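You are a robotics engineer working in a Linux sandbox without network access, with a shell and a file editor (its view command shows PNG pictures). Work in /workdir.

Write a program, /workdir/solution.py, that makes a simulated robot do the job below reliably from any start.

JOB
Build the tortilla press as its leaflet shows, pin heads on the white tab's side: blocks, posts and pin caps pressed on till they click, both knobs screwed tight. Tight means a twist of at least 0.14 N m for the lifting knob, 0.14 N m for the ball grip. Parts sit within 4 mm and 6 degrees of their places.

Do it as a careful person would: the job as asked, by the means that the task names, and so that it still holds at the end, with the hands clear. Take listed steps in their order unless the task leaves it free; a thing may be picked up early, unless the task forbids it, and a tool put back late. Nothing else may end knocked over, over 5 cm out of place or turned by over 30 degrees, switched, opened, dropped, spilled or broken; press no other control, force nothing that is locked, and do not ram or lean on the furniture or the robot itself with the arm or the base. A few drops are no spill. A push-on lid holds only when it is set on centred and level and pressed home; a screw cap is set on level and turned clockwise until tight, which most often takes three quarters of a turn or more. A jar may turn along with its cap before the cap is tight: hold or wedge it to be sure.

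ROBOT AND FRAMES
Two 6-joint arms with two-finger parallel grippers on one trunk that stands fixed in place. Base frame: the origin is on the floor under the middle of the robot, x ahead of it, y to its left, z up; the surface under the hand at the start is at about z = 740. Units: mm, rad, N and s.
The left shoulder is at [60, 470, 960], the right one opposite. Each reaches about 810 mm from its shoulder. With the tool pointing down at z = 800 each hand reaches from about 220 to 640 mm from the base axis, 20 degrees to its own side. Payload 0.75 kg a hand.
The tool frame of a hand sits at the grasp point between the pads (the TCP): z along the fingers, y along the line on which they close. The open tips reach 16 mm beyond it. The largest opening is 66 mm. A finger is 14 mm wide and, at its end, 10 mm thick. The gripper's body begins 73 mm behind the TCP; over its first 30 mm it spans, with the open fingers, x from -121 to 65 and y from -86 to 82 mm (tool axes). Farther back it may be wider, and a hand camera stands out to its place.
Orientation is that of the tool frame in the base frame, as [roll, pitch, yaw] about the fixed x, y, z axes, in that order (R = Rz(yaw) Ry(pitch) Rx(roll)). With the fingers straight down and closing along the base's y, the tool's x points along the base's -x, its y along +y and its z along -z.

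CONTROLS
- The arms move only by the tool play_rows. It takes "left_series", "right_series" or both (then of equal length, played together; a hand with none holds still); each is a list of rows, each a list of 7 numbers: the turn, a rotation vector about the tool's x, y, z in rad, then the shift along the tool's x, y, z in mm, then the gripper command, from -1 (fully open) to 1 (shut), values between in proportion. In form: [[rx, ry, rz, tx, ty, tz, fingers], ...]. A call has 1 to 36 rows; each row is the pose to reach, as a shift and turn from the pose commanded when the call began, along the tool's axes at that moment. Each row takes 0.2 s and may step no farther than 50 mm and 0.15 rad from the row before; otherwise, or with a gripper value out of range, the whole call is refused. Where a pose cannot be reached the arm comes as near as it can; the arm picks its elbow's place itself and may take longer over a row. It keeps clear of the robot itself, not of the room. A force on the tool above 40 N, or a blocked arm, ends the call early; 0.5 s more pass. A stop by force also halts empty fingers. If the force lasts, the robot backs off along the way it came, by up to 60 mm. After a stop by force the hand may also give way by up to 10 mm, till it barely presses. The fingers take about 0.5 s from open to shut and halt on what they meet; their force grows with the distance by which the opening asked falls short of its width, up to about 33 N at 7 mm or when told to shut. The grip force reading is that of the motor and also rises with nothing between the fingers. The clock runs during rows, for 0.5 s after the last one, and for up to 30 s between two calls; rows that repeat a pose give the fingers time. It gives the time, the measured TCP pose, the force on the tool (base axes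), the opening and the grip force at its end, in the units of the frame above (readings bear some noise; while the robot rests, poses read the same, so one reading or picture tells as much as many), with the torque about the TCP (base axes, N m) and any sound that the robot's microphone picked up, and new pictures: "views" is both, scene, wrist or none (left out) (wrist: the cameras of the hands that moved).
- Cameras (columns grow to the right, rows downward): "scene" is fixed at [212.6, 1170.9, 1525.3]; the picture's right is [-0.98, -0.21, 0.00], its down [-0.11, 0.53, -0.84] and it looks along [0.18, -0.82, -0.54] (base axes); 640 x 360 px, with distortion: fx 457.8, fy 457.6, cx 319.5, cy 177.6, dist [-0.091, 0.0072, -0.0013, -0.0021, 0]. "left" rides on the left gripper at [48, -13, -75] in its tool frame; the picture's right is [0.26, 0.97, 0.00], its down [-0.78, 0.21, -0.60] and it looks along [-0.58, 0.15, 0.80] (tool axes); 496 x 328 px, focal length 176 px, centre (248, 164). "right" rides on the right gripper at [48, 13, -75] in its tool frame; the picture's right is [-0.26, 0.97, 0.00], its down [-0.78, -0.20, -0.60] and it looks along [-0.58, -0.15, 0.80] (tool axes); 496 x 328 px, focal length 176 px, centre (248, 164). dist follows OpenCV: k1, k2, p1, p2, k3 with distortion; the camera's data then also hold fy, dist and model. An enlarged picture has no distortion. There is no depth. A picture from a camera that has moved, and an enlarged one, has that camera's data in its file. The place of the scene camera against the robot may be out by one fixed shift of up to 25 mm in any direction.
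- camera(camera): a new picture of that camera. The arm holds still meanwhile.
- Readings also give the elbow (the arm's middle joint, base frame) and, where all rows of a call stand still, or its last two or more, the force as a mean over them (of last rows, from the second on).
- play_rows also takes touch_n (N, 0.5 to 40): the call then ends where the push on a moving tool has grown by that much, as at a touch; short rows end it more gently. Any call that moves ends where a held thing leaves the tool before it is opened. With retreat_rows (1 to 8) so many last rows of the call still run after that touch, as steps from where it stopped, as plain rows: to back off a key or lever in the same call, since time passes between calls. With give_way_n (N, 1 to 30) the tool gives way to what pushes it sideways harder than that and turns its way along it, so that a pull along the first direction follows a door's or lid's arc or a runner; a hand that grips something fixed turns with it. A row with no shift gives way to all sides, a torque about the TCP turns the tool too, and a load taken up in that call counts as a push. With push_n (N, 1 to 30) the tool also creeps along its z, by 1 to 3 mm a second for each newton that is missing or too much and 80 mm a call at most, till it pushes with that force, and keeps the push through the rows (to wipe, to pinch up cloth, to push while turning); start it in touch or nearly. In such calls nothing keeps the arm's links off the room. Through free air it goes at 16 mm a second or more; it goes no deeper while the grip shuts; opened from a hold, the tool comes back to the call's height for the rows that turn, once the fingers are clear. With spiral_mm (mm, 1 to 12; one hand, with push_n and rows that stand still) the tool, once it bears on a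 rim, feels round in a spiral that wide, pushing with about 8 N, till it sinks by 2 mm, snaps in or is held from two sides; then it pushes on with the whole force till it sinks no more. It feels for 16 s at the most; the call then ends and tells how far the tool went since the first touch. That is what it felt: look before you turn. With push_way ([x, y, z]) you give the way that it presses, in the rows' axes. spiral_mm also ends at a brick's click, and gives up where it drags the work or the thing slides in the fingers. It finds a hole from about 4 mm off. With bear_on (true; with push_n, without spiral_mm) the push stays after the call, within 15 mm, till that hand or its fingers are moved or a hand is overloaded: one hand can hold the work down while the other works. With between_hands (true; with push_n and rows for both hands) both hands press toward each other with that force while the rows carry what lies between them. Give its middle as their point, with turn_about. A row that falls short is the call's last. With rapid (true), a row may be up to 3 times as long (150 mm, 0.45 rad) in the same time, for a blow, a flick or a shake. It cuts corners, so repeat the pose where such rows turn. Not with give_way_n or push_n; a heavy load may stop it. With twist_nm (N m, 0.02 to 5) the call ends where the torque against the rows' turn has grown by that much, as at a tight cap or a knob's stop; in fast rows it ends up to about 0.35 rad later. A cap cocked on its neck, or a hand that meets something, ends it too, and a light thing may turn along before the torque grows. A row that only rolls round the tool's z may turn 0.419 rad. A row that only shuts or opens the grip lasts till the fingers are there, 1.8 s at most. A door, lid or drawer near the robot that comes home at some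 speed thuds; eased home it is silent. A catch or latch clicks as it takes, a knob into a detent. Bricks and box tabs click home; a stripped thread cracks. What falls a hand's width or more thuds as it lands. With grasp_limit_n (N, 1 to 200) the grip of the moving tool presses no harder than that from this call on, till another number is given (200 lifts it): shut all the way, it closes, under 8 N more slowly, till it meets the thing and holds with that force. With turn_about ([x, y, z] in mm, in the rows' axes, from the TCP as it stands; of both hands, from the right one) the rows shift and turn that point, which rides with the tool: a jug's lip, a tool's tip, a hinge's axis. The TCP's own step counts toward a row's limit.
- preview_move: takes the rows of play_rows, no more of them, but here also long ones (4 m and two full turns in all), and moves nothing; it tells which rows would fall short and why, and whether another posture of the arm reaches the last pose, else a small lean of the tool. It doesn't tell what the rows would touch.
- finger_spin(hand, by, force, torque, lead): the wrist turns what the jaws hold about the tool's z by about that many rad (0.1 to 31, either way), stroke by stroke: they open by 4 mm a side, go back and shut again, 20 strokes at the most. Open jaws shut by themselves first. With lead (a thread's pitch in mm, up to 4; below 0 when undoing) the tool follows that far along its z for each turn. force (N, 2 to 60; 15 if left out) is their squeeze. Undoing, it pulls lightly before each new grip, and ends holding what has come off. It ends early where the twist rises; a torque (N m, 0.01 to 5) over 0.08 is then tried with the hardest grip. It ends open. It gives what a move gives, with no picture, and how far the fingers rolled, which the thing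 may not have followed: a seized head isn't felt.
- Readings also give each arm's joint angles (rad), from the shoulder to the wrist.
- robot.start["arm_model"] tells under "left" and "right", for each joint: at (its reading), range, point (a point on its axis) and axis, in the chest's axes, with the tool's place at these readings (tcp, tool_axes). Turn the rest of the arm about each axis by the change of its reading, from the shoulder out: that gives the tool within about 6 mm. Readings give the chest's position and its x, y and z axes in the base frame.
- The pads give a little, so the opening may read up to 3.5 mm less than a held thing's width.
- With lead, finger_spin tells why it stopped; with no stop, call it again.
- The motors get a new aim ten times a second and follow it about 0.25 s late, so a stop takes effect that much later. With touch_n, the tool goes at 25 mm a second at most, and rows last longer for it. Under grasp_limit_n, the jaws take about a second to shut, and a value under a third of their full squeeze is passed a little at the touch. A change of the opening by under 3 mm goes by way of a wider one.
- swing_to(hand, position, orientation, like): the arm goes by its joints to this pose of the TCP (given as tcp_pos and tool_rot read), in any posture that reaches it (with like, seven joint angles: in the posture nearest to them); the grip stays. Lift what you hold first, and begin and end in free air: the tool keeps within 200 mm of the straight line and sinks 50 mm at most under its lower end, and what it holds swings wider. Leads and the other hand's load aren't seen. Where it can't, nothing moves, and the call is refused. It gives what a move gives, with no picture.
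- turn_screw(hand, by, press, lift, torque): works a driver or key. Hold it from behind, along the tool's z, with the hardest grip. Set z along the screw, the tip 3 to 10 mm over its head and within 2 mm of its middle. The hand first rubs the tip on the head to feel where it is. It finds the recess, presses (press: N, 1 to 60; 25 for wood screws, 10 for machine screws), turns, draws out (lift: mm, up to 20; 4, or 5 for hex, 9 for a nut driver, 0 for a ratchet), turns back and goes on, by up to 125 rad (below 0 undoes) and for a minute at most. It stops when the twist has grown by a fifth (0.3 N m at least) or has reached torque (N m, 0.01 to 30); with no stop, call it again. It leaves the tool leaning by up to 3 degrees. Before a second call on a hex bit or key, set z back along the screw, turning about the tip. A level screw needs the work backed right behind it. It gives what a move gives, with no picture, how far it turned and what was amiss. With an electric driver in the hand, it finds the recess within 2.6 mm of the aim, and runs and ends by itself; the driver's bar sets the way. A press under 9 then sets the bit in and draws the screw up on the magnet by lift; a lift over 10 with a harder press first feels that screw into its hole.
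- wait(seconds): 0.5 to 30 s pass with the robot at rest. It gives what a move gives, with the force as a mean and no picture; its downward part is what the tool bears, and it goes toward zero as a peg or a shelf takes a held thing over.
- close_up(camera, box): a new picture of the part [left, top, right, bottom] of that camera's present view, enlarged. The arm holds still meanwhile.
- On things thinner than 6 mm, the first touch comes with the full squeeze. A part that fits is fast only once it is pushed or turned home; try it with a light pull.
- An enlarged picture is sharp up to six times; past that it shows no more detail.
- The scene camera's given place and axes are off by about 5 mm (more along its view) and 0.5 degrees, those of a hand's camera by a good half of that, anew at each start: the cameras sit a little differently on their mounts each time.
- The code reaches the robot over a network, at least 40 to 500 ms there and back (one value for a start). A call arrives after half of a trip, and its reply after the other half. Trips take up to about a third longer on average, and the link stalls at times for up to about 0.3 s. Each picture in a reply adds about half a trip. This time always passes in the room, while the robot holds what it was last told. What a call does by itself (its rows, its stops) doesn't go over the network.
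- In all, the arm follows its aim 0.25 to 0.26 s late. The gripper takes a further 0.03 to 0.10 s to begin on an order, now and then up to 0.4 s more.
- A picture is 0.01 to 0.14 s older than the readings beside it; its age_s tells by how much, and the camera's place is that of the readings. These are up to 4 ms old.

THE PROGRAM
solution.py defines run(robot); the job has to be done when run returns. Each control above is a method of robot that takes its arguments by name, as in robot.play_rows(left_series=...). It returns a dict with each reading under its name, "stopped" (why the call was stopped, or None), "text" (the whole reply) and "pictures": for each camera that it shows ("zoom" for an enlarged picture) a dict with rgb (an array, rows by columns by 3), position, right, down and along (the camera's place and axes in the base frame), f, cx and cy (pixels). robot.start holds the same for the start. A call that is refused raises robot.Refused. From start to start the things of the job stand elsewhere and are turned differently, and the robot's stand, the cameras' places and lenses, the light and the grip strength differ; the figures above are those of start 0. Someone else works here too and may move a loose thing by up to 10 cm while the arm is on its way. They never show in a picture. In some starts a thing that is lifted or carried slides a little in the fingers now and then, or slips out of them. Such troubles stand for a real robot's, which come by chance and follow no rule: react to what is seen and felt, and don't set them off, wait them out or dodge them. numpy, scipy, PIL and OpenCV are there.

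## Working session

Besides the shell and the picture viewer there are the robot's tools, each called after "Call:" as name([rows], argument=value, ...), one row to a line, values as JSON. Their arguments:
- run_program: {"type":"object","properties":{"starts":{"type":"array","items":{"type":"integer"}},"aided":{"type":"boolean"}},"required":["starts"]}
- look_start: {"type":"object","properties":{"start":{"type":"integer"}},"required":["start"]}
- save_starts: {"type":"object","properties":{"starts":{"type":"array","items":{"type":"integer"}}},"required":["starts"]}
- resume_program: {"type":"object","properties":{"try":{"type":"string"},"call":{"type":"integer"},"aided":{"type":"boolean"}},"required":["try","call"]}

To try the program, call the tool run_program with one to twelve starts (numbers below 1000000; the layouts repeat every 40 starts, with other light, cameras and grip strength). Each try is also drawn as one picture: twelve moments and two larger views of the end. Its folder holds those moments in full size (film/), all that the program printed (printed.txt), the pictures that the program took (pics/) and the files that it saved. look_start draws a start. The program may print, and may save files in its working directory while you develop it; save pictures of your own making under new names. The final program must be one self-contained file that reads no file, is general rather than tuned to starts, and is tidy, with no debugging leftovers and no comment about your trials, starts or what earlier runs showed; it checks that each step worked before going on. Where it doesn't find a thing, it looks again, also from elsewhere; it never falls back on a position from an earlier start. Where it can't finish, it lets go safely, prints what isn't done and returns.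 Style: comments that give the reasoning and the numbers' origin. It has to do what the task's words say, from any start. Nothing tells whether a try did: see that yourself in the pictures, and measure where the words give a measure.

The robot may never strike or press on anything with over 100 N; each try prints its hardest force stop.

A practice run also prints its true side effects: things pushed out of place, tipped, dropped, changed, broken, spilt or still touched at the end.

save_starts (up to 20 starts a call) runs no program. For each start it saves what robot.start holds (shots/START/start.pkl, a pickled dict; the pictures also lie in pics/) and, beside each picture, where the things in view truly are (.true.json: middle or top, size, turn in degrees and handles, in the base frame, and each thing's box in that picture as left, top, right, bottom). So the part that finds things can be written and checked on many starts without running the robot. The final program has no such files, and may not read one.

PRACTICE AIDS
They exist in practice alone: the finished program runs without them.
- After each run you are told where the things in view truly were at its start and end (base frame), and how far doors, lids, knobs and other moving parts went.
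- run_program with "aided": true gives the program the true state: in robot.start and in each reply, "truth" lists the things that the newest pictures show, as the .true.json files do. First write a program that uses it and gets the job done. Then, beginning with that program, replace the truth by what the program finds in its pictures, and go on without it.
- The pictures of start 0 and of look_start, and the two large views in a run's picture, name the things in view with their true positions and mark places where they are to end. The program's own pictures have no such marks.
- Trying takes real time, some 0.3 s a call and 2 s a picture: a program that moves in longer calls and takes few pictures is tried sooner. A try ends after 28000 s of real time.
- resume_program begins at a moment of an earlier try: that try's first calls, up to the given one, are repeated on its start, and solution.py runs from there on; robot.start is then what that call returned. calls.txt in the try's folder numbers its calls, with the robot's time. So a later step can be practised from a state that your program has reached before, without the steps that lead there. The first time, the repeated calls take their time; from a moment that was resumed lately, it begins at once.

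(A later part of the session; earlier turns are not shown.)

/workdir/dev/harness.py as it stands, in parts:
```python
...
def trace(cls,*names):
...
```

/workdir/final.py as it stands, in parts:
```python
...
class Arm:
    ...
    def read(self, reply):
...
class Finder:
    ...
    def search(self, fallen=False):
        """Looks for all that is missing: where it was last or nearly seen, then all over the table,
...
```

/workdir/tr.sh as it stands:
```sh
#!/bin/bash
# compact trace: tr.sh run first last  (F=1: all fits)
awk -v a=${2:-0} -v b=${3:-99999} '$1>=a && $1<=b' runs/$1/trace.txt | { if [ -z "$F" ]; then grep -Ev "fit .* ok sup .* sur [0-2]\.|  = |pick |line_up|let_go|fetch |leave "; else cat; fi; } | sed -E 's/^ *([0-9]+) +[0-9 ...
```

```bash
cd /workdir && W=200 ./tr.sh 041_start61 760 935 | grep -v "^[0-9]* plan \|travel\|overlook" | head -130; ls runs/041_start61/ov | awk -F_ '$1>=680 && $1<=1030' | tr '\n' ' '
```

```text
765 fit base best 0/2 sup 0.84 sur 0.9 det 0.00 n 123 d [0.2 -3 -0.1] [-0 0.1 -2.5]
770 fit base best 1/2 sup 0.76 sur 1.2 det 0.44 n 125 d [3.8 2.7 0.2] [0.1 -0.2 2.1]
771 FOUND base [320.4 193.4 757.8] [320.5 193.4 742] yaw 103.8
771 review 
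774 fit plate ok sup 0.69 sur 3.0 det 0.50 n 337 d [-2.4 -4.7 0.4] [0.3 0 2.3]
775 fit lever ok sup 0.67 sur 4.2 det 0.12 n 338 d [8.4 -2.8 0.4] [-0.2 0 -2.1]
775 gap_at_head left long pin19
776 fit long pin FAIL sup 0.36 sur 1.6 det 0.35 n 37 d [0.1 1.3 -2.5] [-0.3 0.8 -0]
777 fit long pin best 0/7 sup 0.25 sur 1.4 det 0.32 n 31 d [0.2 0.7 -2] [-0.3 0.8 0]
777 gap_at_head left short pin20
778 fit short pin FAIL sup 0.28 sur 1.6 det 0.33 n 56 d [-0.4 0.9 4.5] [-0.1 -0.1 -0]
779 fit short pin best 4/7 sup 0.29 sur 2.0 det 0.35 n 74 d [-0.6 0.9 5.7] [-0.2 0.1 -0.1]
779 reviewed plate hole [-0.6 -9.6] tail [-0.8 -2] lever hole [7.8 -7.4] tail [7.9 0.2] base [320.4 193.7] 103.8
779 press_again 
779 review 
783 gap_at_head left long pin19
784 fit long pin FAIL sup 0.34 sur 1.3 det 0.32 n 39 d [0.3 0.2 -2.4] [-0.3 0.8 0]
785 fit long pin best 0/7 sup 0.27 sur 1.5 det 0.31 n 34 d [0.5 -0 3.5] [-0.2 0.6 0]
785 gap_at_head left short pin20
786 fit short pin FAIL sup 0.24 sur 1.8 det 0.27 n 55 d [-0.2 1.5 4.1] [-0.1 0 -0]
787 fit short pin best 3/7 sup 0.29 sur 1.8 det 0.35 n 73 d [-0.7 1 -2.5] [-0.2 0.1 -0.1]
787 reviewed plate hole [-0.7 -9.5] tail [-0.9 -1.8] lever hole [8 -7.6] tail [8.2 0.1] base [320.3 193.9] 103.8
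787 reach Hold base8 [-0 -0 -1]
790 close_in left [316.4 287.4 855] None 0.9/0.5/0.3 [0.6 0.8 -0.5] F [1.3 -0.3 3.9]
792 close_in left [316.5 287.3 854] None 0.4/-0.7/0.2 [0.2 -0.3 0.7] F [2 -0.7 4]
793 glide left [316.4 287.3 839] left [-0.2 -0.1 0.2] F [1.1 -1.3 4.3] 
794 glide left [316.4 287.3 836] left [-0.7 -0.8 -1.8] F [0.6 -0.4 10.6] 
795 glide left [317.1 288.1 887.8] left [-0.7 -1.5 -1.7] F [2.1 -0.7 -3.5] 
795 review 
799 gap_at_head left long pin19
800 fit long pin FAIL sup 0.36 sur 1.4 det 0.35 n 35 d [0.7 -1.2 -2.4] [-0.2 0.7 0]
801 fit long pin best 1/7 sup 0.26 sur 0.9 det 0.57 n 16 d [0.3 0.2 -1.5] [-0.1 0.4 0]
801 gap_at_head left short pin20
802 fit short pin FAIL sup 0.28 sur 2.1 det 0.33 n 57 d [-0 1.9 4.3] [-0.4 -0.6 -0]
803 fit short pin best 4/7 sup 0.31 sur 2.5 det 0.35 n 70 d [-1 1 5.5] [-0.2 0.4 -0.1]
803 reviewed plate hole [-0.8 -9.6] tail [-1 -2] lever hole [8.6 -8.1] tail [8.8 0.1] base [319.9 193.8] 103.8
803 reach Hold base8 [-0 -0 -1]
806 close_in left [279.4 278.2 854.9] None 0.0/0.5/0.2 [-0 0 -0.5] F [0.3 -1.5 3.5]
808 close_in left [279.5 278.3 853.9] None 0.2/-0.4/0.0 [0.1 -0.1 0.4] F [1 -1.3 4.7]
809 glide left [279.5 278.3 838.9] left [0.8 -1.1 0.8] F [0.9 -0.7 3.7] 
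810 glide left [279.5 278.3 835.9] left [0.4 -0.8 0.3] F [0.6 -0.7 3.4] 
811 glide left [279.1 279.1 885.6] left [-0.3 -0.4 -1.3] F [0 -0.5 -5.8] 
811 review 
815 gap_at_head left long pin19
816 fit long pin FAIL sup 0.33 sur 1.0 det 0.32 n 36 d [0.1 0.5 -2.5] [-0.2 0.4 0]
817 fit long pin best 0/7 sup 0.27 sur 1.2 det 0.31 n 31 d [0.2 0.1 -2.8] [-0.2 0.7 0]
817 gap_at_head left short pin20
818 fit short pin FAIL sup 0.24 sur 1.7 det 0.28 n 55 d [-0.9 0.1 4.2] [-0.1 -0.2 -0.1]
819 fit short pin best 3/7 sup 0.30 sur 1.9 det 0.35 n 74 d [-0.9 0.9 -2.2] [-0.2 0.2 -0.1]
819 reviewed plate hole [-0.8 -9.5] tail [-1 -2] lever hole [8.5 -8] tail [8.7 0.1] base [319.9 193.8] 103.9
819 reach Hold base8 [-0 -0 -1]
822 !! Trouble("something is in the hand's way") 
822 !! Trouble("something is in the hand's way") 
822 recover 
822 withdraw left
823 glide left [375.7 109 902.6] left [0.3 -0.6 0.4] F [0.1 -0.7 -5.3] 
823 withdraw right
823 search fallen=True
823 review 
827 gap_at_head left long pin19
828 fit long pin FAIL sup 0.30 sur 1.0 det 0.29 n 40 d [0.3 0 2.9] [-0.1 0.3 0]
829 fit long pin best 0/7 sup 0.26 sur 1.1 det 0.30 n 31 d [0.2 -0.2 -2.4] [-0.2 0.6 0]
829 gap_at_head left short pin20
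830 fit short pin FAIL sup 0.29 sur 1.7 det 0.34 n 57 d [-0.3 1.2 4.4] [-0.1 -0.2 -0]
831 fit short pin best 3/7 sup 0.30 sur 1.8 det 0.37 n 74 d [-0.8 1.1 -2.1] [-0.2 0.2 -0.1]
831 reviewed plate hole [-1 -9.5] tail [-1.1 -2.1] lever hole [11.5 -8.1] tail [11.7 0.1] base [320 193.9] 103.8
831 press_again 
831 review 
835 gap_at_head left long pin19
836 fit long pin FAIL sup 0.34 sur 0.9 det 0.31 n 36 d [0 0.2 -2.7] [-0.2 0.4 -0]
837 fit long pin best 0/7 sup 0.24 sur 1.1 det 0.28 n 34 d [0.2 -0.2 3.2] [-0.1 0.5 0]
837 gap_at_head left short pin20
838 fit short pin FAIL sup 0.27 sur 2.1 det 0.31 n 57 d [-0.4 1.6 4.3] [0 0.4 -0]
839 fit short pin best 4/7 sup 0.30 sur 2.4 det 0.37 n 74 d [-0.9 1 5.5] [-0.1 0.2 -0.1]
839 reviewed plate hole [-1 -9.6] tail [-1.1 -2] lever hole [12.9 -8.3] tail [13.1 -0] base [319.9 194] 103.8
839 reach Hold base8 [-0 -0 -1]
842 close_in left [316.2 287.5 855.1] None 1.7/-1.4/0.4 [1.3 1.1 1.4] F [-1 0.1 2.5]
844 close_in left [316.2 287.4 854.1] None 0.8/0.4/0.1 [-0.5 0.6 -0.4] F [1.3 -1.1 2.7]
845 glide left [316.2 287.5 839.1] left [0.5 -0.5 0.1] F [1.1 -1.2 2.7] 
846 glide left [316.2 287.5 836.1] left [0.3 -1 -1.7] F [-0.7 -0.2 10.2] 
847 glide left [316 288.5 887.7] left [0.6 -0.3 -1.2] F [0.6 -0.8 -5.8] 
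847 review 
851 gap_at_head left long pin19
852 fit long pin FAIL sup 0.34 sur 1.3 det 0.33 n 37 d [-0.1 0.8 -2.5] [-0.3 0.7 -0]
853 fit long pin best 0/7 sup 0.27 sur 1.3 det 0.32 n 31 d [0.1 0.6 -2.5] [-0.3 0.7 0]
853 gap_at_head left short pin20
854 fit short pin FAIL sup 0.24 sur 1.9 det 0.29 n 56 d [-0.5 1.3 4.1] [0 0.1 -0]
855 fit short pin best 4/7 sup 0.31 sur 2.3 det 0.36 n 74 d [-0.8 1 5.7] [-0.2 0.2 -0.1]
855 reviewed plate hole [-0.9 -9.5] tail [-1.1 -2.2] lever hole [13.6 -8.9] tail [13.8 0.2] base [320.2 193.7] 103.8
855 reach Hold base8 [-0 -0 -1]
858 close_in left [279.4 278.3 855] None 1.2/-0.1/0.2 [-0.3 -1.2 0.1] F [0.2 0.6 2.8]
860 close_in left [279.5 278.4 854] None 0.8/1.6/0.4 [-0.8 0.1 -1.6] F [0.9 -0.1 4]
861 glide left [279.5 278.4 839] left [0.2 -1.3 1] F [0.9 -1.3 3.8] 
862 glide left [279.6 278.4 836] left [0.3 -1.5 1] F [-0.2 0 3.9] 
863 glide left [279.3 279.8 885] left [-0.2 -0.5 -0.4] F [0.1 0.1 -5.5] 
863 review 
867 gap_at_head left long pin19
868 fit long pin FAIL sup 0.45 sur 2.5 det 0.46 n 40 d [-0.4 1.7 -9.3] [0 0.4 -0]
869 fit long pin best 0/7 sup 0.28 sur 1.0 det 0.34 n 31 d [0.5 -0 -2.9] [-0 0.2 0]
869 gap_at_head left short pin20
870 fit short pin FAIL sup 0.27 sur 2.4 det 0.30 n 53 d [0.3 2.7 4] [-0.3 -0.6 0]
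871 fit short pin best 3/7 sup 0.30 sur 2.2 det 0.35 n 76 d [-1.3 0.7 -2.1] [-0.3 0.1 -0.1]
871 reviewed plate hole [-1 -9.4] tail [-1.2 -2.2] lever hole [13.4 -8.8] tail [13.6 0.4] base [320 193.6] 103.8
871 reach Hold base8 [-0 -0 -1]
874 !! Trouble("something is in the hand's way") 
874 !! Trouble("something is in the hand's way") 
874 recover 
874 withdraw left
875 glide left [376.5 109.3 902.5] left [-0 -0.1 0.7] F [0.1 -0.6 -5.1] 
875 withdraw right
875 search fallen=True
875 review 
879 gap_at_head left long pin19
880 fit long pin FAIL sup 0.33 sur 1.6 det 0.32 n 37 d [-0.4 1.6 -2.7] [-0.4 0.8 -0]
881 fit long pin best 0/7 sup 0.25 sur 1.6 det 0.29 n 34 d [0.3 -0.1 3.1] [-0.3 1 0]
881 gap_at_head left short pin20
882 fit short pin FAIL sup 0.24 sur 1.8 det 0.27 n 56 d [-1.1 -0.3 4] [-0 -0 -0.1]
883 fit short pin best 4/7 sup 0.31 sur 2.6 det 0.35 n 75 d [-1.1 1 5.7] [-0.1 0.3 -0.1]
883 reviewed plate hole [-0.9 -9.3] tail [-1.1 -2.1] lever hole [15.3 -8.9] tail [15.6 0.3] base [320.2 193.7] 103.8
883 press_again 
883 review 
887 fit lever ok sup 0.74 sur 4.6 det 0.19 n 336 d [10.4 0.1 0.2] [-0.1 0 -0]
887 gap_at_head left long pin19
888 fit long pin FAIL sup 0.35 sur 0.9 det 0.34 n 38 d [0.2 -0 -2.6] [-0.1 0.4 0]
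889 fit long pin best 0/7 sup 0.23 sur 1.4 det 0.28 n 33 d [0.1 -0.5 2.9] [-0.3 0.9 0]
889 gap_at_head left short pin20
890 fit short pin FAIL sup 0.25 sur 1.9 det 0.30 n 57 d [-0.4 1.2 4.3] [-0.1 -0.2 -0]
891 fit short pin best 3/7 sup 0.30 sur 2.0 det 0.36 n 74 d [-1 0.7 -2.3] [-0.1 0.2 -0.1]
891 reviewed plate hole [-1.1 -9.4] tail [-1.3 -2.2] lever hole [25.6 -9.5] tail [25.8 -0.1] base [320 193.8] 103.8
891 reach Hold base8 [-0 -0 -1]
0686_base.jpg 0687_base.jpg 0688_base.jpg 0690_base.jpg 0695_base.jpg 0700_base.jpg 0727_base.jpg 0732_base.jpg 0737_base.jpg 0752_base.jpg 0765_base.jpg 0770_base.jpg 0771_base.jpg 0773_base.jpg 0774_plate.jpg 0775_lever.jpg 0776_longpin.jpg 0777_longpin.jpg 0778_shortpin.jpg 0779_shortpin.jpg 0781_base.jpg 0782_plate.jpg 0783_lever.jpg 0784_longpin.jpg 0785_longpin.jpg 0786_shortpin.jpg 0787_shortpin.jpg 0789_base.jpg 0791_base.jpg 0797_base.jpg 0798_plate.jpg 0799_lever.jpg 0800_longpin.jpg 0801_longpin.jpg 0802_shortpin.jpg 0803_shortpin.jpg 0805_base.jpg 0807_base.jpg 0813_base.jpg 0814_plate.jpg 0815_lever.jpg 0816_longpin.jpg 0817_longpin.jpg 0818_shortpin.jpg 0819_shortpin.jpg 0821_base.jpg 0825_base.jpg 0826_plate.jpg 0827_lever.jpg 0828_longpin.jpg 0829_longpin.jpg 0830_shortpin.jpg 0831_shortpin.jpg 0833_base.jpg 0834_plate.jpg 0835_lever.jpg 0836_longpin.jpg 0837_longpin.jpg 0838_shortpin.jpg 0839_shortpin.jpg 0841_base.jpg 0843_base.jpg 0849_base.jpg 0850_plate.jpg 0851_lever.jpg 0852_longpin.jpg 0853_longpin.jpg 0854_shortpin.jpg 0855_shortpin.jpg 0857_base.jpg 0859_base.jpg 0865_base.jpg 0866_plate.jpg 0867_lever.jpg 0868_longpin.jpg 0869_longpin.jpg 0870_shortpin.jpg 0871_shortpin.jpg 0873_base.jpg 0877_base.jpg 0878_plate.jpg 0879_lever.jpg 0880_longpin.jpg 0881_longpin.jpg 0882_shortpin.jpg 0883_shortpin.jpg 0885_base.jpg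 0886_plate.jpg 0887_lever.jpg 0888_longpin.jpg 0889_longpin.jpg 0890_shortpin.jpg 0891_shortpin.jpg 0893_base.jpg 0895_base.jpg 0901_base.jpg 0902_plate.jpg 0903_lever.jpg 0904_longpin.jpg 0905_longpin.jpg 0906_shortpin.jpg 0907_shortpin.jpg 0909_base.jpg 0911_base.jpg 0917_base.jpg 0918_plate.jpg 0919_lever.jpg 0920_longpin.jpg 0921_longpin.jpg 0922_shortpin.jpg 0923_shortpin.jpg 0925_base.jpg 0929_base.jpg 0930_plate.jpg 0931_lever.jpg 0932_longpin.jpg 0933_longpin.jpg 0934_shortpin.jpg 0935_shortpin.jpg 0937_base.jpg 0938_plate.jpg 0939_lever.jpg 0940_longpin.jpg 0941_longpin.jpg 0942_shortpin.jpg 0943_shortpin.jpg 0945_base.jpg 0947_base.jpg 0953_base.jpg 0954_plate.jpg 0955_lever.jpg 0956_longpin.jpg 0957_longpin.jpg 0958_shortpin.jpg 0959_shortpin.jpg 0961_base.jpg 0963_base.jpg 0969_base.jpg 0970_plate.jpg 0971_lever.jpg 0972_longpin.jpg 0973_longpin.jpg 0974_shortpin.jpg 0975_shortpin.jpg 0977_base.jpg 0981_base.jpg 0982_plate.jpg 0983_lever.jpg 0984_longpin.jpg 0985_longpin.jpg 0986_shortpin.jpg 0987_shortpin.jpg 0989_base.jpg 0990_plate.jpg 0991_lever.jpg 0992_longpin.jpg 0993_longpin.jpg 0994_shortpin.jpg 0995_shortpin.jpg 0997_base.jpg 0999_base.jpg 1005_base.jpg 1006_plate.jpg 1007_lever.jpg 1008_longpin.jpg 1009_longpin.jpg 1010_shortpin.jpg 1011_shortpin.jpg 1013_base.jpg 1015_base.jpg 1021_base.jpg 1022_plate.jpg 1023_lever.jpg 1024_longpin.jpg 1025_longpin.jpg 1026_shortpin.jpg 1027_shortpin.jpg 1029_base.jpg 
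```

```bash
cd /workdir && for s in 67 88 68 84; do echo == $s; grep -n 'TROUBLE\|heard: pop\|, pop\|SLIDE\|FAIL' runs/041_start$s/trace.txt | cut -c1-300; done
```

```text
== 67
221: 190  244.0  fit base FAIL sup 0.00 sur 0.0 det 0.00 n 0 d [0. 0. 0.] [0. 0. 0.] sd [1.46 1.47 1.55] [0.3 0.3 0.4]
224: 194  248.7  fit base FAIL sup 0.00 sur 0.0 det 0.00 n 1 d [0. 0. 0.] [0. 0. 0.] sd [1.35 1.34 1.33] [0.3 0.3 0.4]
491: 225  319.9  SLIDE to [475.7 250. ] -96.1 via [450.7 210. ] [('left', array([-127.,  -58.,   22.]), array([ 0.,  0., -1.]), np.float64(0.0)), ('right', array([129., -58.,  23.]), array([-0.67,  0.  , -0.74]), np.float64(0.9))]
514: 242  354.9 #### TROUBLE Trouble('the press has slipped from between the hands') slide:422 < slide_press:458 < pin:296
788: 264  419.2  SLIDE to [367.7 253.1] -97.4 via [397.7 213.1] [('left', array([-127.,  -58.,   22.]), array([ 0.,  0., -1.]), np.float64(0.1)), ('right', array([128., -58.,  23.]), array([-0.47,  0.  , -0.88]), np.float64(0.2))]
811: 281  453.5 #### TROUBLE Trouble('the press has slipped from between the hands') slide:422 < slide_press:458 < pin:296
823: 286  464.3   fit base FAIL sup 0.32 sur 4.9 det 0.30 n 400 d [16.3 12.4  0.6] [-0.3 -0.2  0.4] sd [0.13 0.14 0.29] [0.1 0.2 0.1]
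824: 287  464.3   fit base FAIL sup 0.29 sur 3.1 det 0.26 n 400 d [16.5 11.8  1.2] [ 0.  -0.1  0.1] sd [0.14 0.15 0.31] [0.1 0.2 0.1]
825: 288  464.3   fit base FAIL sup 0.34 sur 2.0 det 0.34 n 400 d [16.3 12.6  1.1] [-0.3  0.   0.5] sd [0.16 0.16 0.36] [0.1 0.2 0.1]
835: 290  466.2   fit base FAIL sup 0.35 sur 2.1 det 0.32 n 400 d [16.5 11.9  0.6] [-0.8  0.2  0.3] sd [0.16 0.18 0.37] [0.2 0.2 0.1]
1440: 636 1012.7  SLIDE to [400.7  98.9] -55.4 via [410.7 138.9] [('left', array([-127.,  -58.,   22.]), array([ 0.,  0., -1.]), np.float64(0.0)), ('right', array([128., -59.,  23.]), array([-0.21,  0.12, -0.97]), np.float64(0.1))]
1452: 645 1026.2   fit base FAIL sup 0.00 sur 0.0 det 0.00 n 6 d [0. 0. 0.] [0. 0. 0.] sd [1.45 1.06 0.88] [0.3 0.3 0.3]
1590: 741 1191.3    > play_rows {} heard: snap, pop
== 88
6:   4   12.8 fit fingers FAIL sup 0.56 sur 2.6 det 0.88 n 234 d [ 2.7 -4.9 -1.2] [0.3 0.3 0.2] sd [0.17 0.15 0.51] [0.3 0.3 0.2]
290: 254  427.6  fit base FAIL sup 0.00 sur 0.0 det 0.00 n 0 d [0. 0. 0.] [0. 0. 0.] sd [1.71 1.46 1.57] [0.3 0.3 0.4]
293: 258  434.3  fit base FAIL sup 0.00 sur 0.0 det 0.00 n 0 d [0. 0. 0.] [0. 0. 0.] sd [1.6  1.33 1.35] [0.3 0.3 0.4]
491: 331  602.2    > play_rows {} heard: pop
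495: 332  602.2 #### TROUBLE Trouble('the long pin has popped a block or post loose on its way in') thread:336 < pin:300
629: 413  758.7    > play_rows {} heard: pop
633: 414  758.7 #### TROUBLE Trouble('the long pin has popped a block or post loose on its way in') thread:336 < pin:300
930: 466  859.0  SLIDE to [344.7 158.2] 89.0 via [349.7 138.2] [('left', array([128., -59.,  23.]), array([-0.21,  0.12, -0.97]), np.float64(0.1)), ('right', array([-128.,  -58.,   23.]), array([ 0.47, -0.  , -0.88]), np.float64(0.2))]
1008: 523 1001.6    > play_rows {} heard: pop
1012: 524 1001.6 #### TROUBLE Trouble('the long pin has popped a block or post loose on its way in') thread:336 < pin:300
1363: 610 1199.0  SLIDE to [344.8 214.8] 92.3 via [349.8 184.8] [('left', array([128., -59.,  23.]), array([-0.21,  0.12, -0.97]), np.float64(0.1)), ('right', array([-129.,  -58.,   23.]), array([ 0.67, -0.  , -0.74]), np.float64(0.5))]
1386: 627 1241.0 #### TROUBLE Trouble('the press has slipped from between the hands') slide:422 < slide_press:458 < pin:296
1832: 871 1749.4  fit lever FAIL sup 0.54 sur 4.3 det 0.00 n 400 d [-5.2 -2.1  4.2] [0.  0.1 1.6] sd [0.79 0.08 0.52] [0.1 0.2 0.1]
2094: 950 1893.2  SLIDE to [374.6  70. ] 108.0 via [359.6 120. ] [('left', array([128., -59.,  23.]), array([-0.21,  0.12, -0.97]), np.float64(0.1)), ('right', array([-128.,  -58.,   23.]), array([ 0.47, -0.  , -0.88]), np.float64(0.2))]
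2124: 974 1974.3   fit base FAIL sup 0.36 sur 3.2 det 0.42 n 392 d [ 8.8  4.5 -2.6] [ 0.2 -0.5 -1.8] sd [0.12 0.1  0.26] [0.1 0.1 0.1]
2125: 975 1974.3   fit base FAIL sup 0.37 sur 2.5 det 0.42 n 376 d [ 8.7  4.6 -2.4] [ 0.2 -0.4 -2. ] sd [0.12 0.11 0.27] [0.1 0.1 0.1]
2126: 976 1974.3   fit base FAIL sup 0.39 sur 1.8 det 0.44 n 328 d [ 9.1  4.2 -2.5] [ 0.1 -0.2 -1.7] sd [0.15 0.12 0.32] [0.1 0.2 0.1]
2129: 976 1974.3 #### TROUBLE Trouble('the base is not where it was') see_work:254 < review:115 < slide_press:459 < cap:472
2137: 978 1978.1   fit base FAIL sup 0.42 sur 1.7 det 0.48 n 339 d [ 7.9  6.1 -1.4] [ 0.  -0.7 -2.7] sd [0.15 0.13 0.33] [0.2 0.2 0.1]
2306:1088 2220.2    > play_rows {} heard: snap, pop
== 68
210: 176  212.1  fit plate FAIL sup 0.12 sur 4.4 det 0.12 n 331 d [-1.1 -1.5 -5.6] [-0.3 -0.2 -0.3] sd [0.25 0.1  0.28] [0.2 0.2 0.2]
211: 177  212.1  fit plate FAIL sup 0.13 sur 4.4 det 0.13 n 324 d [ 1.3 -1.5 -5.7] [ 0.2  0.1 -2.3] sd [0.26 0.09 0.26] [0.2 0.2 0.2]
213: 177  212.1 #### TROUBLE Trouble('the plate is not where it was') spot:67 < come_down:81 < straddle:93 < grasp:98 < pick:113 < fetch:167 < bring:207 < plate:254
222: 180  218.5   fit plate FAIL sup 0.17 sur 2.5 det 0.17 n 400 d [-1.9  9.4 -2. ] [-0.  -0.5 -0.5] sd [0.19 0.12 0.36] [0.3 0.4 0.1]
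253: 199  241.1  fit base FAIL sup 0.00 sur 0.0 det 0.00 n 0 d [0. 0. 0.] [0. 0. 0.] sd [1.39 1.43 1.44] [0.3 0.3 0.4]
256: 202  243.8  fit base FAIL sup 0.00 sur 0.0 det 0.00 n 6 d [0. 0. 0.] [0. 0. 0.] sd [1.3  1.32 1.22] [0.3 0.3 0.4]
944: 607  895.8  SLIDE to [360.9  91.7] -77.9 via [370.9 181.7] [('left', array([-127.,  -58.,   22.]), array([ 0.,  0., -1.]), np.float64(0.1)), ('right', array([129., -58.,  23.]), array([-0.67,  0.  , -0.74]), np.float64(0.7))]
976: 632  951.6   fit base FAIL sup 0.32 sur 2.8 det 0.28 n 387 d [-0.6  5.8  0.4] [ 0.2 -0.6  2. ] sd [0.15 0.12 0.3 ] [0.1 0.2 0.1]
977: 633  951.6   fit base FAIL sup 0.34 sur 2.1 det 0.32 n 370 d [-0.9  5.4  0.9] [ 0.1 -0.4  2.1] sd [0.15 0.12 0.31] [0.1 0.2 0.1]
978: 634  951.6   fit base FAIL sup 0.36 sur 2.2 det 0.33 n 316 d [-0.8  5.8  0. ] [ 0.1 -0.5  2. ] sd [0.18 0.14 0.38] [0.2 0.2 0.1]
981: 634  951.6 #### TROUBLE Trouble('the base is not where it was') see_work:254 < review:115 < slide_press:459 < cap:472
989: 636  953.6   fit base FAIL sup 0.37 sur 2.0 det 0.36 n 308 d [-0.9  5.8  0.4] [ 0.1 -1.1  2. ] sd [0.19 0.16 0.38] [0.2 0.3 0.1]
1035: 661  987.3  fit rest FAIL sup 0.11 sur 0.8 det 0.16 n 283 d [-0.  -0.6 -0.4] [-0.1  0.  -0.1] sd [0.41 0.28 0.44] [0.2 0.3 0.2]
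1036: 662  987.3  fit rest FAIL sup 0.13 sur 0.7 det 0.13 n 266 d [-0.8 -0.1  0.4] [-0.   0.  -1.5] sd [0.36 0.38 0.38] [0.2 0.3 0.4]
1037: 663  987.3  fit rest FAIL sup 0.55 sur 4.9 det 0.28 n 274 d [ 1.2 -5.7  2. ] [ 0.1 -0.2 29.3] sd [0.33 0.27 0.27] [0.2 0.3 0.3]
1039: 663  987.3 #### TROUBLE Trouble('the rest is not where it was') see_work:254 < come_down:80 < straddle:93 < grasp:98 < pick:113 < fetch:167 < cap:476
1048: 666  994.2   fit rest FAIL sup 0.20 sur 3.4 det 0.16 n 400 d [33.9 16.   2.3] [ 0.9 -0.1 -0.2] sd [0.29 0.33 0.49] [0.3 0.3 0.2]
== 84
272: 236  312.5  fit base FAIL sup 0.00 sur 0.0 det 0.00 n 0 d [0. 0. 0.] [0. 0. 0.] sd [1.54 1.43 1.72] [0.3 0.3 0.4]
275: 239  315.2  fit base FAIL sup 0.00 sur 0.0 det 0.00 n 1 d [0. 0. 0.] [0. 0. 0.] sd [1.45 1.34 1.55] [0.3 0.3 0.4]
497: 262  345.0  SLIDE to [363.1 185.5] 93.0 via [398.1 155.5] [('left', array([128., -47.,  23.]), array([-0.12,  0.21, -0.97]), np.float64(0.1)), ('right', array([-128.,    1.,   23.]), array([ 0.21, -0.12, -0.97]), np.float64(0.1))]
825: 535  815.5  fit lever FAIL sup 0.76 sur 6.5 det 0.00 n 400 d [ 4.3  0.4 -1.6] [1.2 1.1 0.5] sd [0.78 0.05 0.37] [0.3 0.2 0.1]
852: 560  848.0 #### TROUBLE Trouble('the lever has slid in the fingers') check_load:150 < enter:302 < lever:271
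918: 609  912.4  fit lever FAIL sup 0.76 sur 5.8 det 0.00 n 400 d [ 0.3 -0.7  4.1] [0.3 2.2 0.4] sd [0.36 0.18 0.3 ] [0.5 0.3 0.1]
921: 610  912.4 #### TROUBLE Trouble('the lever has slid in the fingers') check_load:150 < enter:302 < lever:271
930: 615  919.0   fit lever FAIL sup 0.86 sur 12.5 det 0.00 n 396 d [ 0.4  1.4 -8.6] [-1.6 -5.2 -1.2] sd [0.38 0.2  0.31] [0.6 0.3 0.1]
931: 616  919.0   fit lever FAIL sup 0.90 sur 8.7 det 0.00 n 324 d [ -1.1   1.6 -10. ] [-1.4 -6.6 -1.4] sd [0.46 0.21 0.36] [0.6 0.3 0.1]
1270: 762 1107.6  SLIDE to [357.7  27.6] 91.1 via [357.7 187.6] [('left', array([128., -59.,  23.]), array([-0.21,  0.12, -0.97]), np.float64(0.1)), ('right', array([-129.,  -58.,   23.]), array([ 0.47, -0.  , -0.88]), np.float64(0.3))]
1302: 787 1176.5   fit base FAIL sup 0.34 sur 2.2 det 0.38 n 400 d [7.3 0.6 0.1] [ 0.4 -0.2 -0.8] sd [0.13 0.11 0.27] [0.1 0.2 0.1]
1303: 788 1176.5   fit base FAIL sup 0.35 sur 1.7 det 0.39 n 394 d [7.1 0.7 0.7] [ 0.3 -0.2 -0.7] sd [0.13 0.11 0.27] [0.1 0.2 0.1]
1304: 789 1176.5   fit base FAIL sup 0.37 sur 1.7 det 0.42 n 340 d [7.1 0.8 0.3] [ 0.4 -0.2 -0.9] sd [0.15 0.13 0.31] [0.1 0.2 0.1]
1307: 789 1176.5 #### TROUBLE Trouble('the base is not where it was') see_work:254 < review:115 < slide_press:459 < cap:472
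1315: 791 1178.3   fit base FAIL sup 0.40 sur 1.8 det 0.43 n 331 d [ 7.5  2.6 -0.6] [ 0.8 -0.6 -1.7] sd [0.15 0.14 0.32] [0.2 0.2 0.1]
1532: 833 1234.3  SLIDE to [350.6  51.4] 95.6 via [350.6  41.4] [('left', array([128., -59.,  23.]), array([-0.21,  0.12, -0.97]), np.float64(0.1)), ('right', array([-127.,  -58.,   22.]), array([ 0.,  0., -1.]), np.float64(0.0))]
```

```bash
cd /workdir && cat > dev/slides.py <<'EOF'
import re,glob,sys,numpy as np
for f in sorted(glob.glob('/workdir/runs/03[6-9]_*/trace.txt')+glob.glob('/workdir/runs/04*/trace.txt')):
    L=open(f).read().split('\n')
    for i,l in enumerate(L):
        if ' SLIDE to' in l:
            out=[]; zs=[]
            for m in L[i+1:]:
                if 'pop' in m: out.append('POP')
                if ' both ' in m:
                    a=re.findall(r'array\(\[([^\]]*)\]\)',m); zs.append([float(a[k].split(',')[2]) for k in (1,3)])
                if '#### ' in m: out.append(m.split('####')[1][:70] if 'TROUBLE' in m else 'ok'); break
            a=re.findall(r'array\(\[([^\]]*)\]\)',l); a=[[float(v) for v in x.split(',')] for x in a]
            zs=np.array(zs) if zs else np.zeros((1,2))
            print(f.split('/')[3],re.search(r'to (.*) via',l).group(1),[(int(a[k][1]),round(np.degrees(np.arccos(-a[k+1][2])))) for k in range(0,len(a),2)],'climb',(zs.max(0)-zs[0]).round(1),len(zs),out)
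EOF
python3 dev/slides.py
```

```text
036_start20 [434.5 127.3] -41.2 [(-58, 0), (-63, 28)] climb [2.  2.7] 6 ['ok']
036_start21 [446. 140.] -35.9 [(-58, 0), (-52, 42)] climb [3.2 0. ] 8 ['ok']
036_start22 [401.9 106.7] -43.9 [(58, 0), (-60, 14)] climb [2.2 3.3] 6 ['POP', " TROUBLE Trouble('the press has slipped from between the hands') slide"]
036_start23 [401.  100.3] -57.6 [(-58, 0), (-59, 14)] climb [2.6 3. ] 6 ['ok']
036_start25 [391.  153.2] 136.5 [(-49, 28), (62, 28)] climb [3.2 0.8] 8 ['ok']
036_start27 [427.8 148.9] -36.4 [(-58, 0), (-50, 28)] climb [2.6 2. ] 6 ['ok']
036_start28 [370.7  50. ] -87.8 [(-58, 0), (-58, 28)] climb [3. 0.] 8 [" TROUBLE Trouble('the base is not where it was') see_work:226 < review"]
036_start29 [396.7 121.8] -51.1 [(58, 0), (-47, 28)] climb [2.4 0.9] 8 ['POP', 'ok']
038_start41 [427.5 185.7] -31.5 [(-60, 14), (-52, 42)] climb [2.3 2.1] 8 ['ok']
038_start44 [414.5  85.2] 43.1 [(60, 14), (59, 14)] climb [0.9 0.9] 8 ['ok']
038_start44 [411.7  51.6] 45.9 [(59, 14), (58, 0)] climb [0.  0.7] 4 ['ok']
038_start46 [429.6 187.8] -30.3 [(-58, 0), (-65, 42)] climb [2.7 2. ] 8 ['ok']
038_start48 [367.6  61.4] 105.5 [(-59, 14), (-58, 28)] climb [5.1 9.5] 3 [" TROUBLE Trouble('the press has slipped from between the hands') slide"]
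038_start48 [370.   56.7] 112.8 [(-47, 28), (-3, 42)] climb [3.6 2.8] 6 ['ok']
038_start49 [407.5 138.3] -28.9 [(-58, 0), (-63, 28)] climb [1.9 2.6] 8 ['ok']
038_start50 [458.1 132.9] -31.2 [(-60, 14), (-63, 28)] climb [2.7 2.5] 7 ['ok']
038_start55 [314.8 -30. ] -84.4 [(58, 0), (58, 28)] climb [2.3 0. ] 9 ['ok']
038_start65 [350.9  10.1] 96.1 [(-47, 28), (0, 42)] climb [4.5 8.1] 10 ['POP', 'ok']
038_start66 [361.2 126.8] -30.4 [(58, 0), (-49, 28)] climb [2.6 2.7] 7 ['POP', " TROUBLE Trouble('the press has slipped from between the hands') slide"]
038_start66 [365.8 111.2] -28.5 [(58, 0), (-49, 28)] climb [1.8 2.2] 4 ['ok']
039_start105 [388.3 166.2] 140.3 [(-49, 28), (62, 28)] climb [1.6 0.7] 8 [" TROUBLE Trouble('the base is not where it was') see_work:238 < review"]
039_start138 [417.4  58.3] -79.2 [(-58, 0), (-58, 42)] climb [6.1 0. ] 9 [" TROUBLE Trouble('the base is not where it was') see_work:238 < review"]
039_start40 [401.6 113.3] -43.2 [(-58, 0), (-60, 14)] climb [3.1 2.1] 6 ['ok']
039_start42 [454.9 111.8] -31.3 [(-60, 14), (-63, 28)] climb [3.7 1.8] 8 ['ok']
039_start43 [399.  162.8] -60.9 [(-58, 0), (-60, 14)] climb [0.  5.3] 6 ['ok']
039_start43 [431.3 180.9] -31.2 [(-60, 14), (-52, 42)] climb [3.3 2.7] 6 ['ok']
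039_start45 [396.7 110.9] -50.5 [(-58, 0), (-59, 14)] climb [1.5 1.8] 6 ['ok']
039_start51 [391.7  98.1] -55.3 [(-58, 0), (-59, 14)] climb [1.2 1.8] 6 ['ok']
039_start53 [395.9 117.1] -50.5 [(-58, 0), (-59, 14)] climb [2.8 0.8] 6 ['ok']
039_start59 [395.6 107.1] -54.4 [(-58, 0), (-59, 14)] climb [1.5 0.9] 6 ['ok']
039_start87 [402.6 151.5] -32.2 [(-58, 0), (-63, 28)] climb [1.9 3.7] 8 ['ok']
040_start283 [428.5 181.6] -30.9 [(-60, 14), (-52, 42)] climb [1.3 1.4] 8 ['ok']
040_start289 [406.9 139. ] -28.9 [(-58, 0), (-63, 28)] climb [2.5 1.8] 8 ['ok']
040_start296 [392.4 115.5] -50.0 [(-58, 0), (-59, 14)] climb [3.9 0. ] 8 ['ok']
041_start57 [428.6 187.4] -30.0 [(-58, 0), (-65, 42)] climb [1.3 2. ] 8 ['ok']
041_start60 [404.4 108.7] -51.1 [(-58, 0), (-59, 14)] climb [3.  2.6] 6 ['ok']
041_start61 [356.8 139.9] -35.8 [(58, 0), (-47, 28)] climb [1.8 1.4] 7 ['POP', " TROUBLE Trouble('the press has slipped from between the hands') slide"]
041_start61 [328.4 219.9] -73.0 [(58, 0), (-45, 28)] climb [2.  9.1] 5 ['POP', " TROUBLE Trouble('the press has slipped from between the hands') slide"]
041_start62 [413.8 106.1] -44.2 [(-60, 14), (-60, 14)] climb [2.  1.9] 6 ['ok']
041_start63 [411.2 140.9] -37.9 [(-58, 0), (-50, 28)] climb [1.2 2. ] 8 ['ok']
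041_start67 [475.7 250. ] -96.1 [(-58, 0), (-58, 42)] climb [ 2.  22.2] 3 [" TROUBLE Trouble('the press has slipped from between the hands') slide"]
041_start67 [367.7 253.1] -97.4 [(-58, 0), (-58, 28)] climb [ 0.  20.8] 3 [" TROUBLE Trouble('the press has slipped from between the hands') slide"]
041_start67 [400.7  98.9] -55.4 [(-58, 0), (-59, 14)] climb [2.6 0.2] 8 ['ok']
041_start68 [360.9  91.7] -77.9 [(-58, 0), (-58, 42)] climb [5.3 1. ] 8 [" TROUBLE Trouble('the base is not where it was') see_work:254 < review"]
041_start69 [396.4 120.9] -51.6 [(-58, 0), (-60, 28)] climb [3.6 1. ] 8 ['ok']
041_start84 [363.1 185.5] 93.0 [(-47, 14), (1, 14)] climb [0.  1.8] 6 ['ok']
041_start84 [357.7  27.6] 91.1 [(-59, 14), (-58, 28)] climb [2.3 4.2] 8 [" TROUBLE Trouble('the base is not where it was') see_work:254 < review"]
041_start84 [350.6  51.4] 95.6 [(-59, 14), (-58, 0)] climb [0.7 2.3] 4 ['ok']
041_start88 [344.7 158.2] 89.0 [(-59, 14), (-58, 28)] climb [0.7 3.8] 4 ['ok']
041_start88 [344.8 214.8] 92.3 [(-59, 14), (-58, 42)] climb [ 9.3 16.4] 3 [" TROUBLE Trouble('the press has slipped from between the hands') slide"]
041_start88 [374.6  70. ] 108.0 [(-59, 14), (-58, 28)] climb [3.1 3.2] 6 [" TROUBLE Trouble('the base is not where it was') see_work:254 < review"]
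041_start96 [362.6  76.8] -80.0 [(-58, 0), (-59, 14)] climb [3.8 0.5] 8 ['ok']
```

```bash
cd /workdir && W=250 ./tr.sh 041_start67 225 243 | grep -v "^[0-9]* plan \|hold\b" | head -40; W=250 ./tr.sh 041_start67 264 282 | grep  "both\|close_in\|SLIDE";  W=250 ./tr.sh 041_start88 610 628 | grep  "both\|close_in\|SLIDE"; grep -n "def trace_all" -A75 dev/harness.py | cut -c1-260
```

```text
225 SLIDE to [475.7 250] -96.1 via [450.7 210] [('left',array([-127.,-58.,22]),array([0.,0.,-1]),np.float64(0.0)),('right',array([129.,-58.,23]),array([-0.67,0 ,-0.74]),np.float64(0.9))]
225 reach Hold base8 [1 0 0] alone=True
225 travel left [383.5 313.8 794.2]
228 close_in left [383.2 313.5 764.2] None 0.1/1.5/0.5 [-0 -1.5 -0] F [-5 2.9 2.9]
230 close_in left [383.3 312.5 764.2] None 0.2/0.1/0.2 [-0.1 -0.1 0.2] F [-7.3 2.6 2.3]
230 reach Hold base8 [-1 -0 -0] alone=False
230 travel right [353.6 35.2 794.8]
233 close_in right [353.3 34.8 764.8] None 0.5/-0.4/0.6 [0.2 -0.5 -0.5] F [-3.2 -4.7 4.6]
235 close_in right [353.4 35.7 764.8] None 1.2/-0.4/0.2 [0.2 -0.4 1.2] F [-5.2 -6.7 3.9]
236 both [('left',array([-5 ,13.5,1.4]),array([382.6,300.9,764])),('right',array([-7.5,-20.3,4.2]),array([359 ,45.3,766.1]))]
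237 both [('left',array([-6.9,3.2,1.8]),array([392 ,306.9,766])),('right',array([-6 ,-8.4,4.1]),array([360.7,86.9,788.2]))]
238 both [('left',array([6.8,-3.2,-4.8]),array([394.3,318.4,765.8])),('right',array([7.2,9.9,-6.7]),array([358.8,77 ,788.3]))]
239 glide left [396.2 332.2 795.8] left [-0.1 0.2 -0] F [6.7 -2.7 -4.5] 
240 glide left [396.3 332 855.8] left [0.2 0.6 -0.4] F [-0.2 -0.4 -6.2] 
241 glide right [359.1 76.4 818.9] left [0.6 -0.4 0.5] F [4.9 8.4 -6.6] 
242 glide right [358.5 76.8 878.5] left [0.6 -0.3 1.9] F [0 1 -6.1] 
242 !! Trouble('the press has slipped from between the hands') 
242 #### TROUBLE Trouble('the press has slipped from between the hands') slide:422 < slide_press:458 < pin:296
242 recover 
242 withdraw left
243 glide left [397.3 330.9 917.9] left [0 0.2 -0] F [0.9 -0.7 -4.8] 
243 withdraw right
264 SLIDE to [367.7 253.1] -97.4 via [397.7 213.1] [('left',array([-127.,-58.,22]),array([0.,0.,-1]),np.float64(0.1)),('right',array([128.,-58.,23]),array([-0.47,0 ,-0.88]),np.float64(0.2))]
267 close_in left [387.4 317.7 764.3] None 0.8/-0.4/0.2 [0.2 0.4 0.8] F [-5.7 3.1 1.9]
269 close_in left [387.3 316.7 764.3] None 0.7/-0.1/0.2 [-0.6 0.1 0.3] F [-5.6 3.2 1.3]
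272 close_in right [352.4 42 765.6] None 0.8/0.5/0.4 [-0.7 0.5 -0.3] F [-6.6 -10 2.6]
274 close_in right [352.7 43 765.6] None 0.5/-0.0/0.4 [-0.3 -0 -0.3] F [-3.6 -5.1 3.2]
275 both [('left',array([-4.6,14.5,3.5]),array([386.5,304.7,764.8])),('right',array([-9 ,-25.3,1.9]),array([358.6,52 ,766.3]))]
276 both [('left',array([6.1,-4.3,-5.4]),array([364.4,311.7,763.6])),('right',array([-6.3,-10.4,2.6]),array([323.5,98.4,787.1]))]
277 both [('left',array([7.1,-3.5,-6.2]),array([367.8,323.1,764.4])),('right',array([7 ,11.9,-5.5]),array([321.2,87.5,786.4]))]
610 SLIDE to [344.8 214.8] 92.3 via [349.8 184.8] [('left',array([128.,-59.,23]),array([-0.21,0.12,-0.97]),np.float64(0.1)),('right',array([-129.,-58.,23]),array([0.67,-0 ,-0.74]),np.float64(0.5))]
613 close_in left [408.6 297.1 765.6] None 1.5/0.3/0.3 [0.5 -0.3 1.4] F [-6.1 2.1 1.8]
615 close_in left [408.6 296.1 765.6] None 0.5/0.3/0.5 [0.3 -0.3 0.4] F [-5.4 2 2.1]
618 close_in right [418 16 764.9] None 0.7/0.3/0.2 [0.1 0.3 0.7] F [-6.6 -6.2 4.1]
620 close_in right [418 17 764.9] None 0.8/0.3/0.2 [0.3 0.3 -0.7] F [-5.6 -7.3 4.4]
621 both [('left',array([-10.3,13.8,-0.6]),array([409 ,283.5,765.4])),('right',array([-4.1,-17.4,4.4]),array([421.1,27.5,767.7]))]
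622 both [('left',array([6.6,-2.1,-4.1]),array([407.7,298.7,772.1])),('right',array([-3.7,-14.4,7.4]),array([397.6,79.4,784.1]))]
623 both [('left',array([6.2,-2.3,-6.3]),array([411.8,309.3,774.7])),('right',array([9.7,10.2,-6.1]),array([396.7,67.7,783.1]))]
136:def trace_all():
137-    trace_fits(); trace_close_in(); trace(P.World,'travel','overlook'); trace(P.Hands,'grasp','let_go','set_down','enter','line_up','lay_down','centre','move_aside','reach','screw','withdraw'); trace(P.Job,'thread','push_home','gap_at_head','find_pin','pin
138-    trace(P.Finder,'search','lose'); trace(P.Planner,'stroke','slide')
139-    S.moves=[]; play=P.Arm.play
140-    def play2(self,poses,**k):
141-        q0=self.q; c=self.angles(np.array([self.command]+self.rows(poses))); r=play(self,poses,**k)
142-        S.moves.append(dict(n=S.n,side=self.side,q0=q0,q=self.q,cmd=c,load=self.load and self.load.kind,ok=r,opt=k,F=self.force,strain=self.strain,by=sys._getframe(1).f_code.co_name)); return r
143-    P.Arm.play=play2
144-    g=P.Arm.glide
145-    def glide(self,goal,*a,**k):
146-        r=g(self,goal,*a,**k); f=self.fitting
147-        log('glide',self.side,short(goal),'left',P.difference(self.pose,goal)[:3].round(1),'F',self.force,off(f) if f and f.part is self.held else ''); return r
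148-    P.Arm.glide=glide
149-    lp=P.Link.play
150-    def lplay(self,moves,**k):
151-        r=lp(self,moves,**k); by=[x.name for x in traceback.extract_stack()]
152-        if len(moves)>1: log('both',[(a.side,a.force,a.pose[:3,3].round(1)) for a in moves],*[off(a.fitting) for a in moves if a.held])
153-        elif 'tighten' in by or 'roll' in by:
154-            a=next(iter(moves)); log('roll q6',round(a.q[5],3),'cmd',round(a.angles(a.command)[5],3),'twist',round(a.twist,2),'gap',a.gap,'z',a.pose[2,3].round(1),'F',a.force)
155-        return r
156-    P.Link.play=lplay
157-    lv=P.Hands.inspect
158-    def inspect(self,arm,part,pose): lv(self,arm,part,pose); log('left',part.kind,lies(part))
159-    P.Hands.inspect=inspect
160-    rv=P.Job.review
161-    def review(self):
162-        r=rv(self); log('reviewed',*[k+' '+lies(self.fitted(k)) for k in P.HINGED if self.fitted(k)],'base',self.base.pose[:2,3].round(1),round(P.yaw_of(self.base.pose)/P.DEG,1)); return r
163-    P.Job.review=review
164-    hs=P.Hands.slide
165-    def slide(self,base,prods,way):
166-        log('SLIDE to',way[-1][:2,3].round(1),round(P.yaw_of(way[-1])/P.DEG,1),'via',way[12][:2,3].round(1),[(p.arm.side,p.grip.pose[:3,3].round(),p.grip.pose[:3,2].round(2),round(p.cost,1)) for p in prods]); hs(self,base,prods,way)
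167-    P.Hands.slide=slide
168-    sf=P.Arm.set_fingers
169-    def set_fingers(self,o,*a,**k): sf(self,o,*a,**k); log('fingers',self.side,round(o,1),'gap',self.gap)
170-    P.Arm.set_fingers=set_fingers
171-    pl=P.Planner.plan
172-    def plan(self,part,*a,**k):
173-        t=time.process_time(); r0=pl(self,part,*a,**k); r=r0[1:]; lean=lambda h:round(np.arccos(min(1,-(h.pose@h.grip.pose)[2,2]))/P.DEG)
174-        if np.isinf(r0[0]): log('plan',short(part),'inf'); return r0
175-        log('plan',short(part),f'{r0[0]:.1f}',r[0].arm.side,'width',r[0].grip.width,'slant'*(r[0].grip is not r[0].grip.square),f'{r[0].cost:.1f}/{lean(r[0])} > {r[1].cost:.1f}/{lean(r[1])}',short(r[1].pose),r[2],f'cpu {time.process_time()-t:.1f}'); return
176-    P.Planner.plan=plan
177-    for name in ('survey','upright','disc','plate','pin','knob','lever','cap','finish'):
178-        def wrap(f,name):
179-            def g(self,*a):
180-                log('#### step',name,*a)
181-                try: f(self,*a)
182-                except Exception as e: log('#### TROUBLE',repr(e),' < '.join(f'{x.name}:{x.lineno}' for x in traceback.extract_tb(e.__traceback__)[::-1] if 'src' in x.filename)); raise
183-                if name=='survey': log('corner',self.world.corner); errors()
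184-            return g
185-        setattr(P.Job,name,wrap(getattr(P.Job,name),name))
186-    ji=P.Job.__init__
187-    def jinit(self,r): ji(self,r); S.job=self; S.world=self.world
188-    P.Job.__init__=jinit
189-    cf=P.Finder.confirm
190-    def confirm(self,arm,thing,*a):
191-        r=cf(self,arm,thing,*a)
192-        if r: log('FOUND',thing.kind,thing.middle.round(1),short(thing.pose),'yaw',round(P.yaw_of(thing.pose)/P.DEG,1))
193-        return r
194-    P.Finder.confirm=confirm
195-def errors():
196-    for t in S.world.things:
197-        c=[true_pose(x)[1] for x in S.truth.values() if NAMES.get(x['name'])==t.kind]
198-        if c and t.holder is None:
199-            T=min(c,key=lambda T:np.linalg.norm(T[:3,3]-t.pose[:3,3])); log('  error',t.kind,(t.pose[:3,3]-T[:3,3]).round(1),round(P.wrap(P.yaw_of(t.pose)-P.yaw_of(T),np.pi)/P.DEG,1))
```

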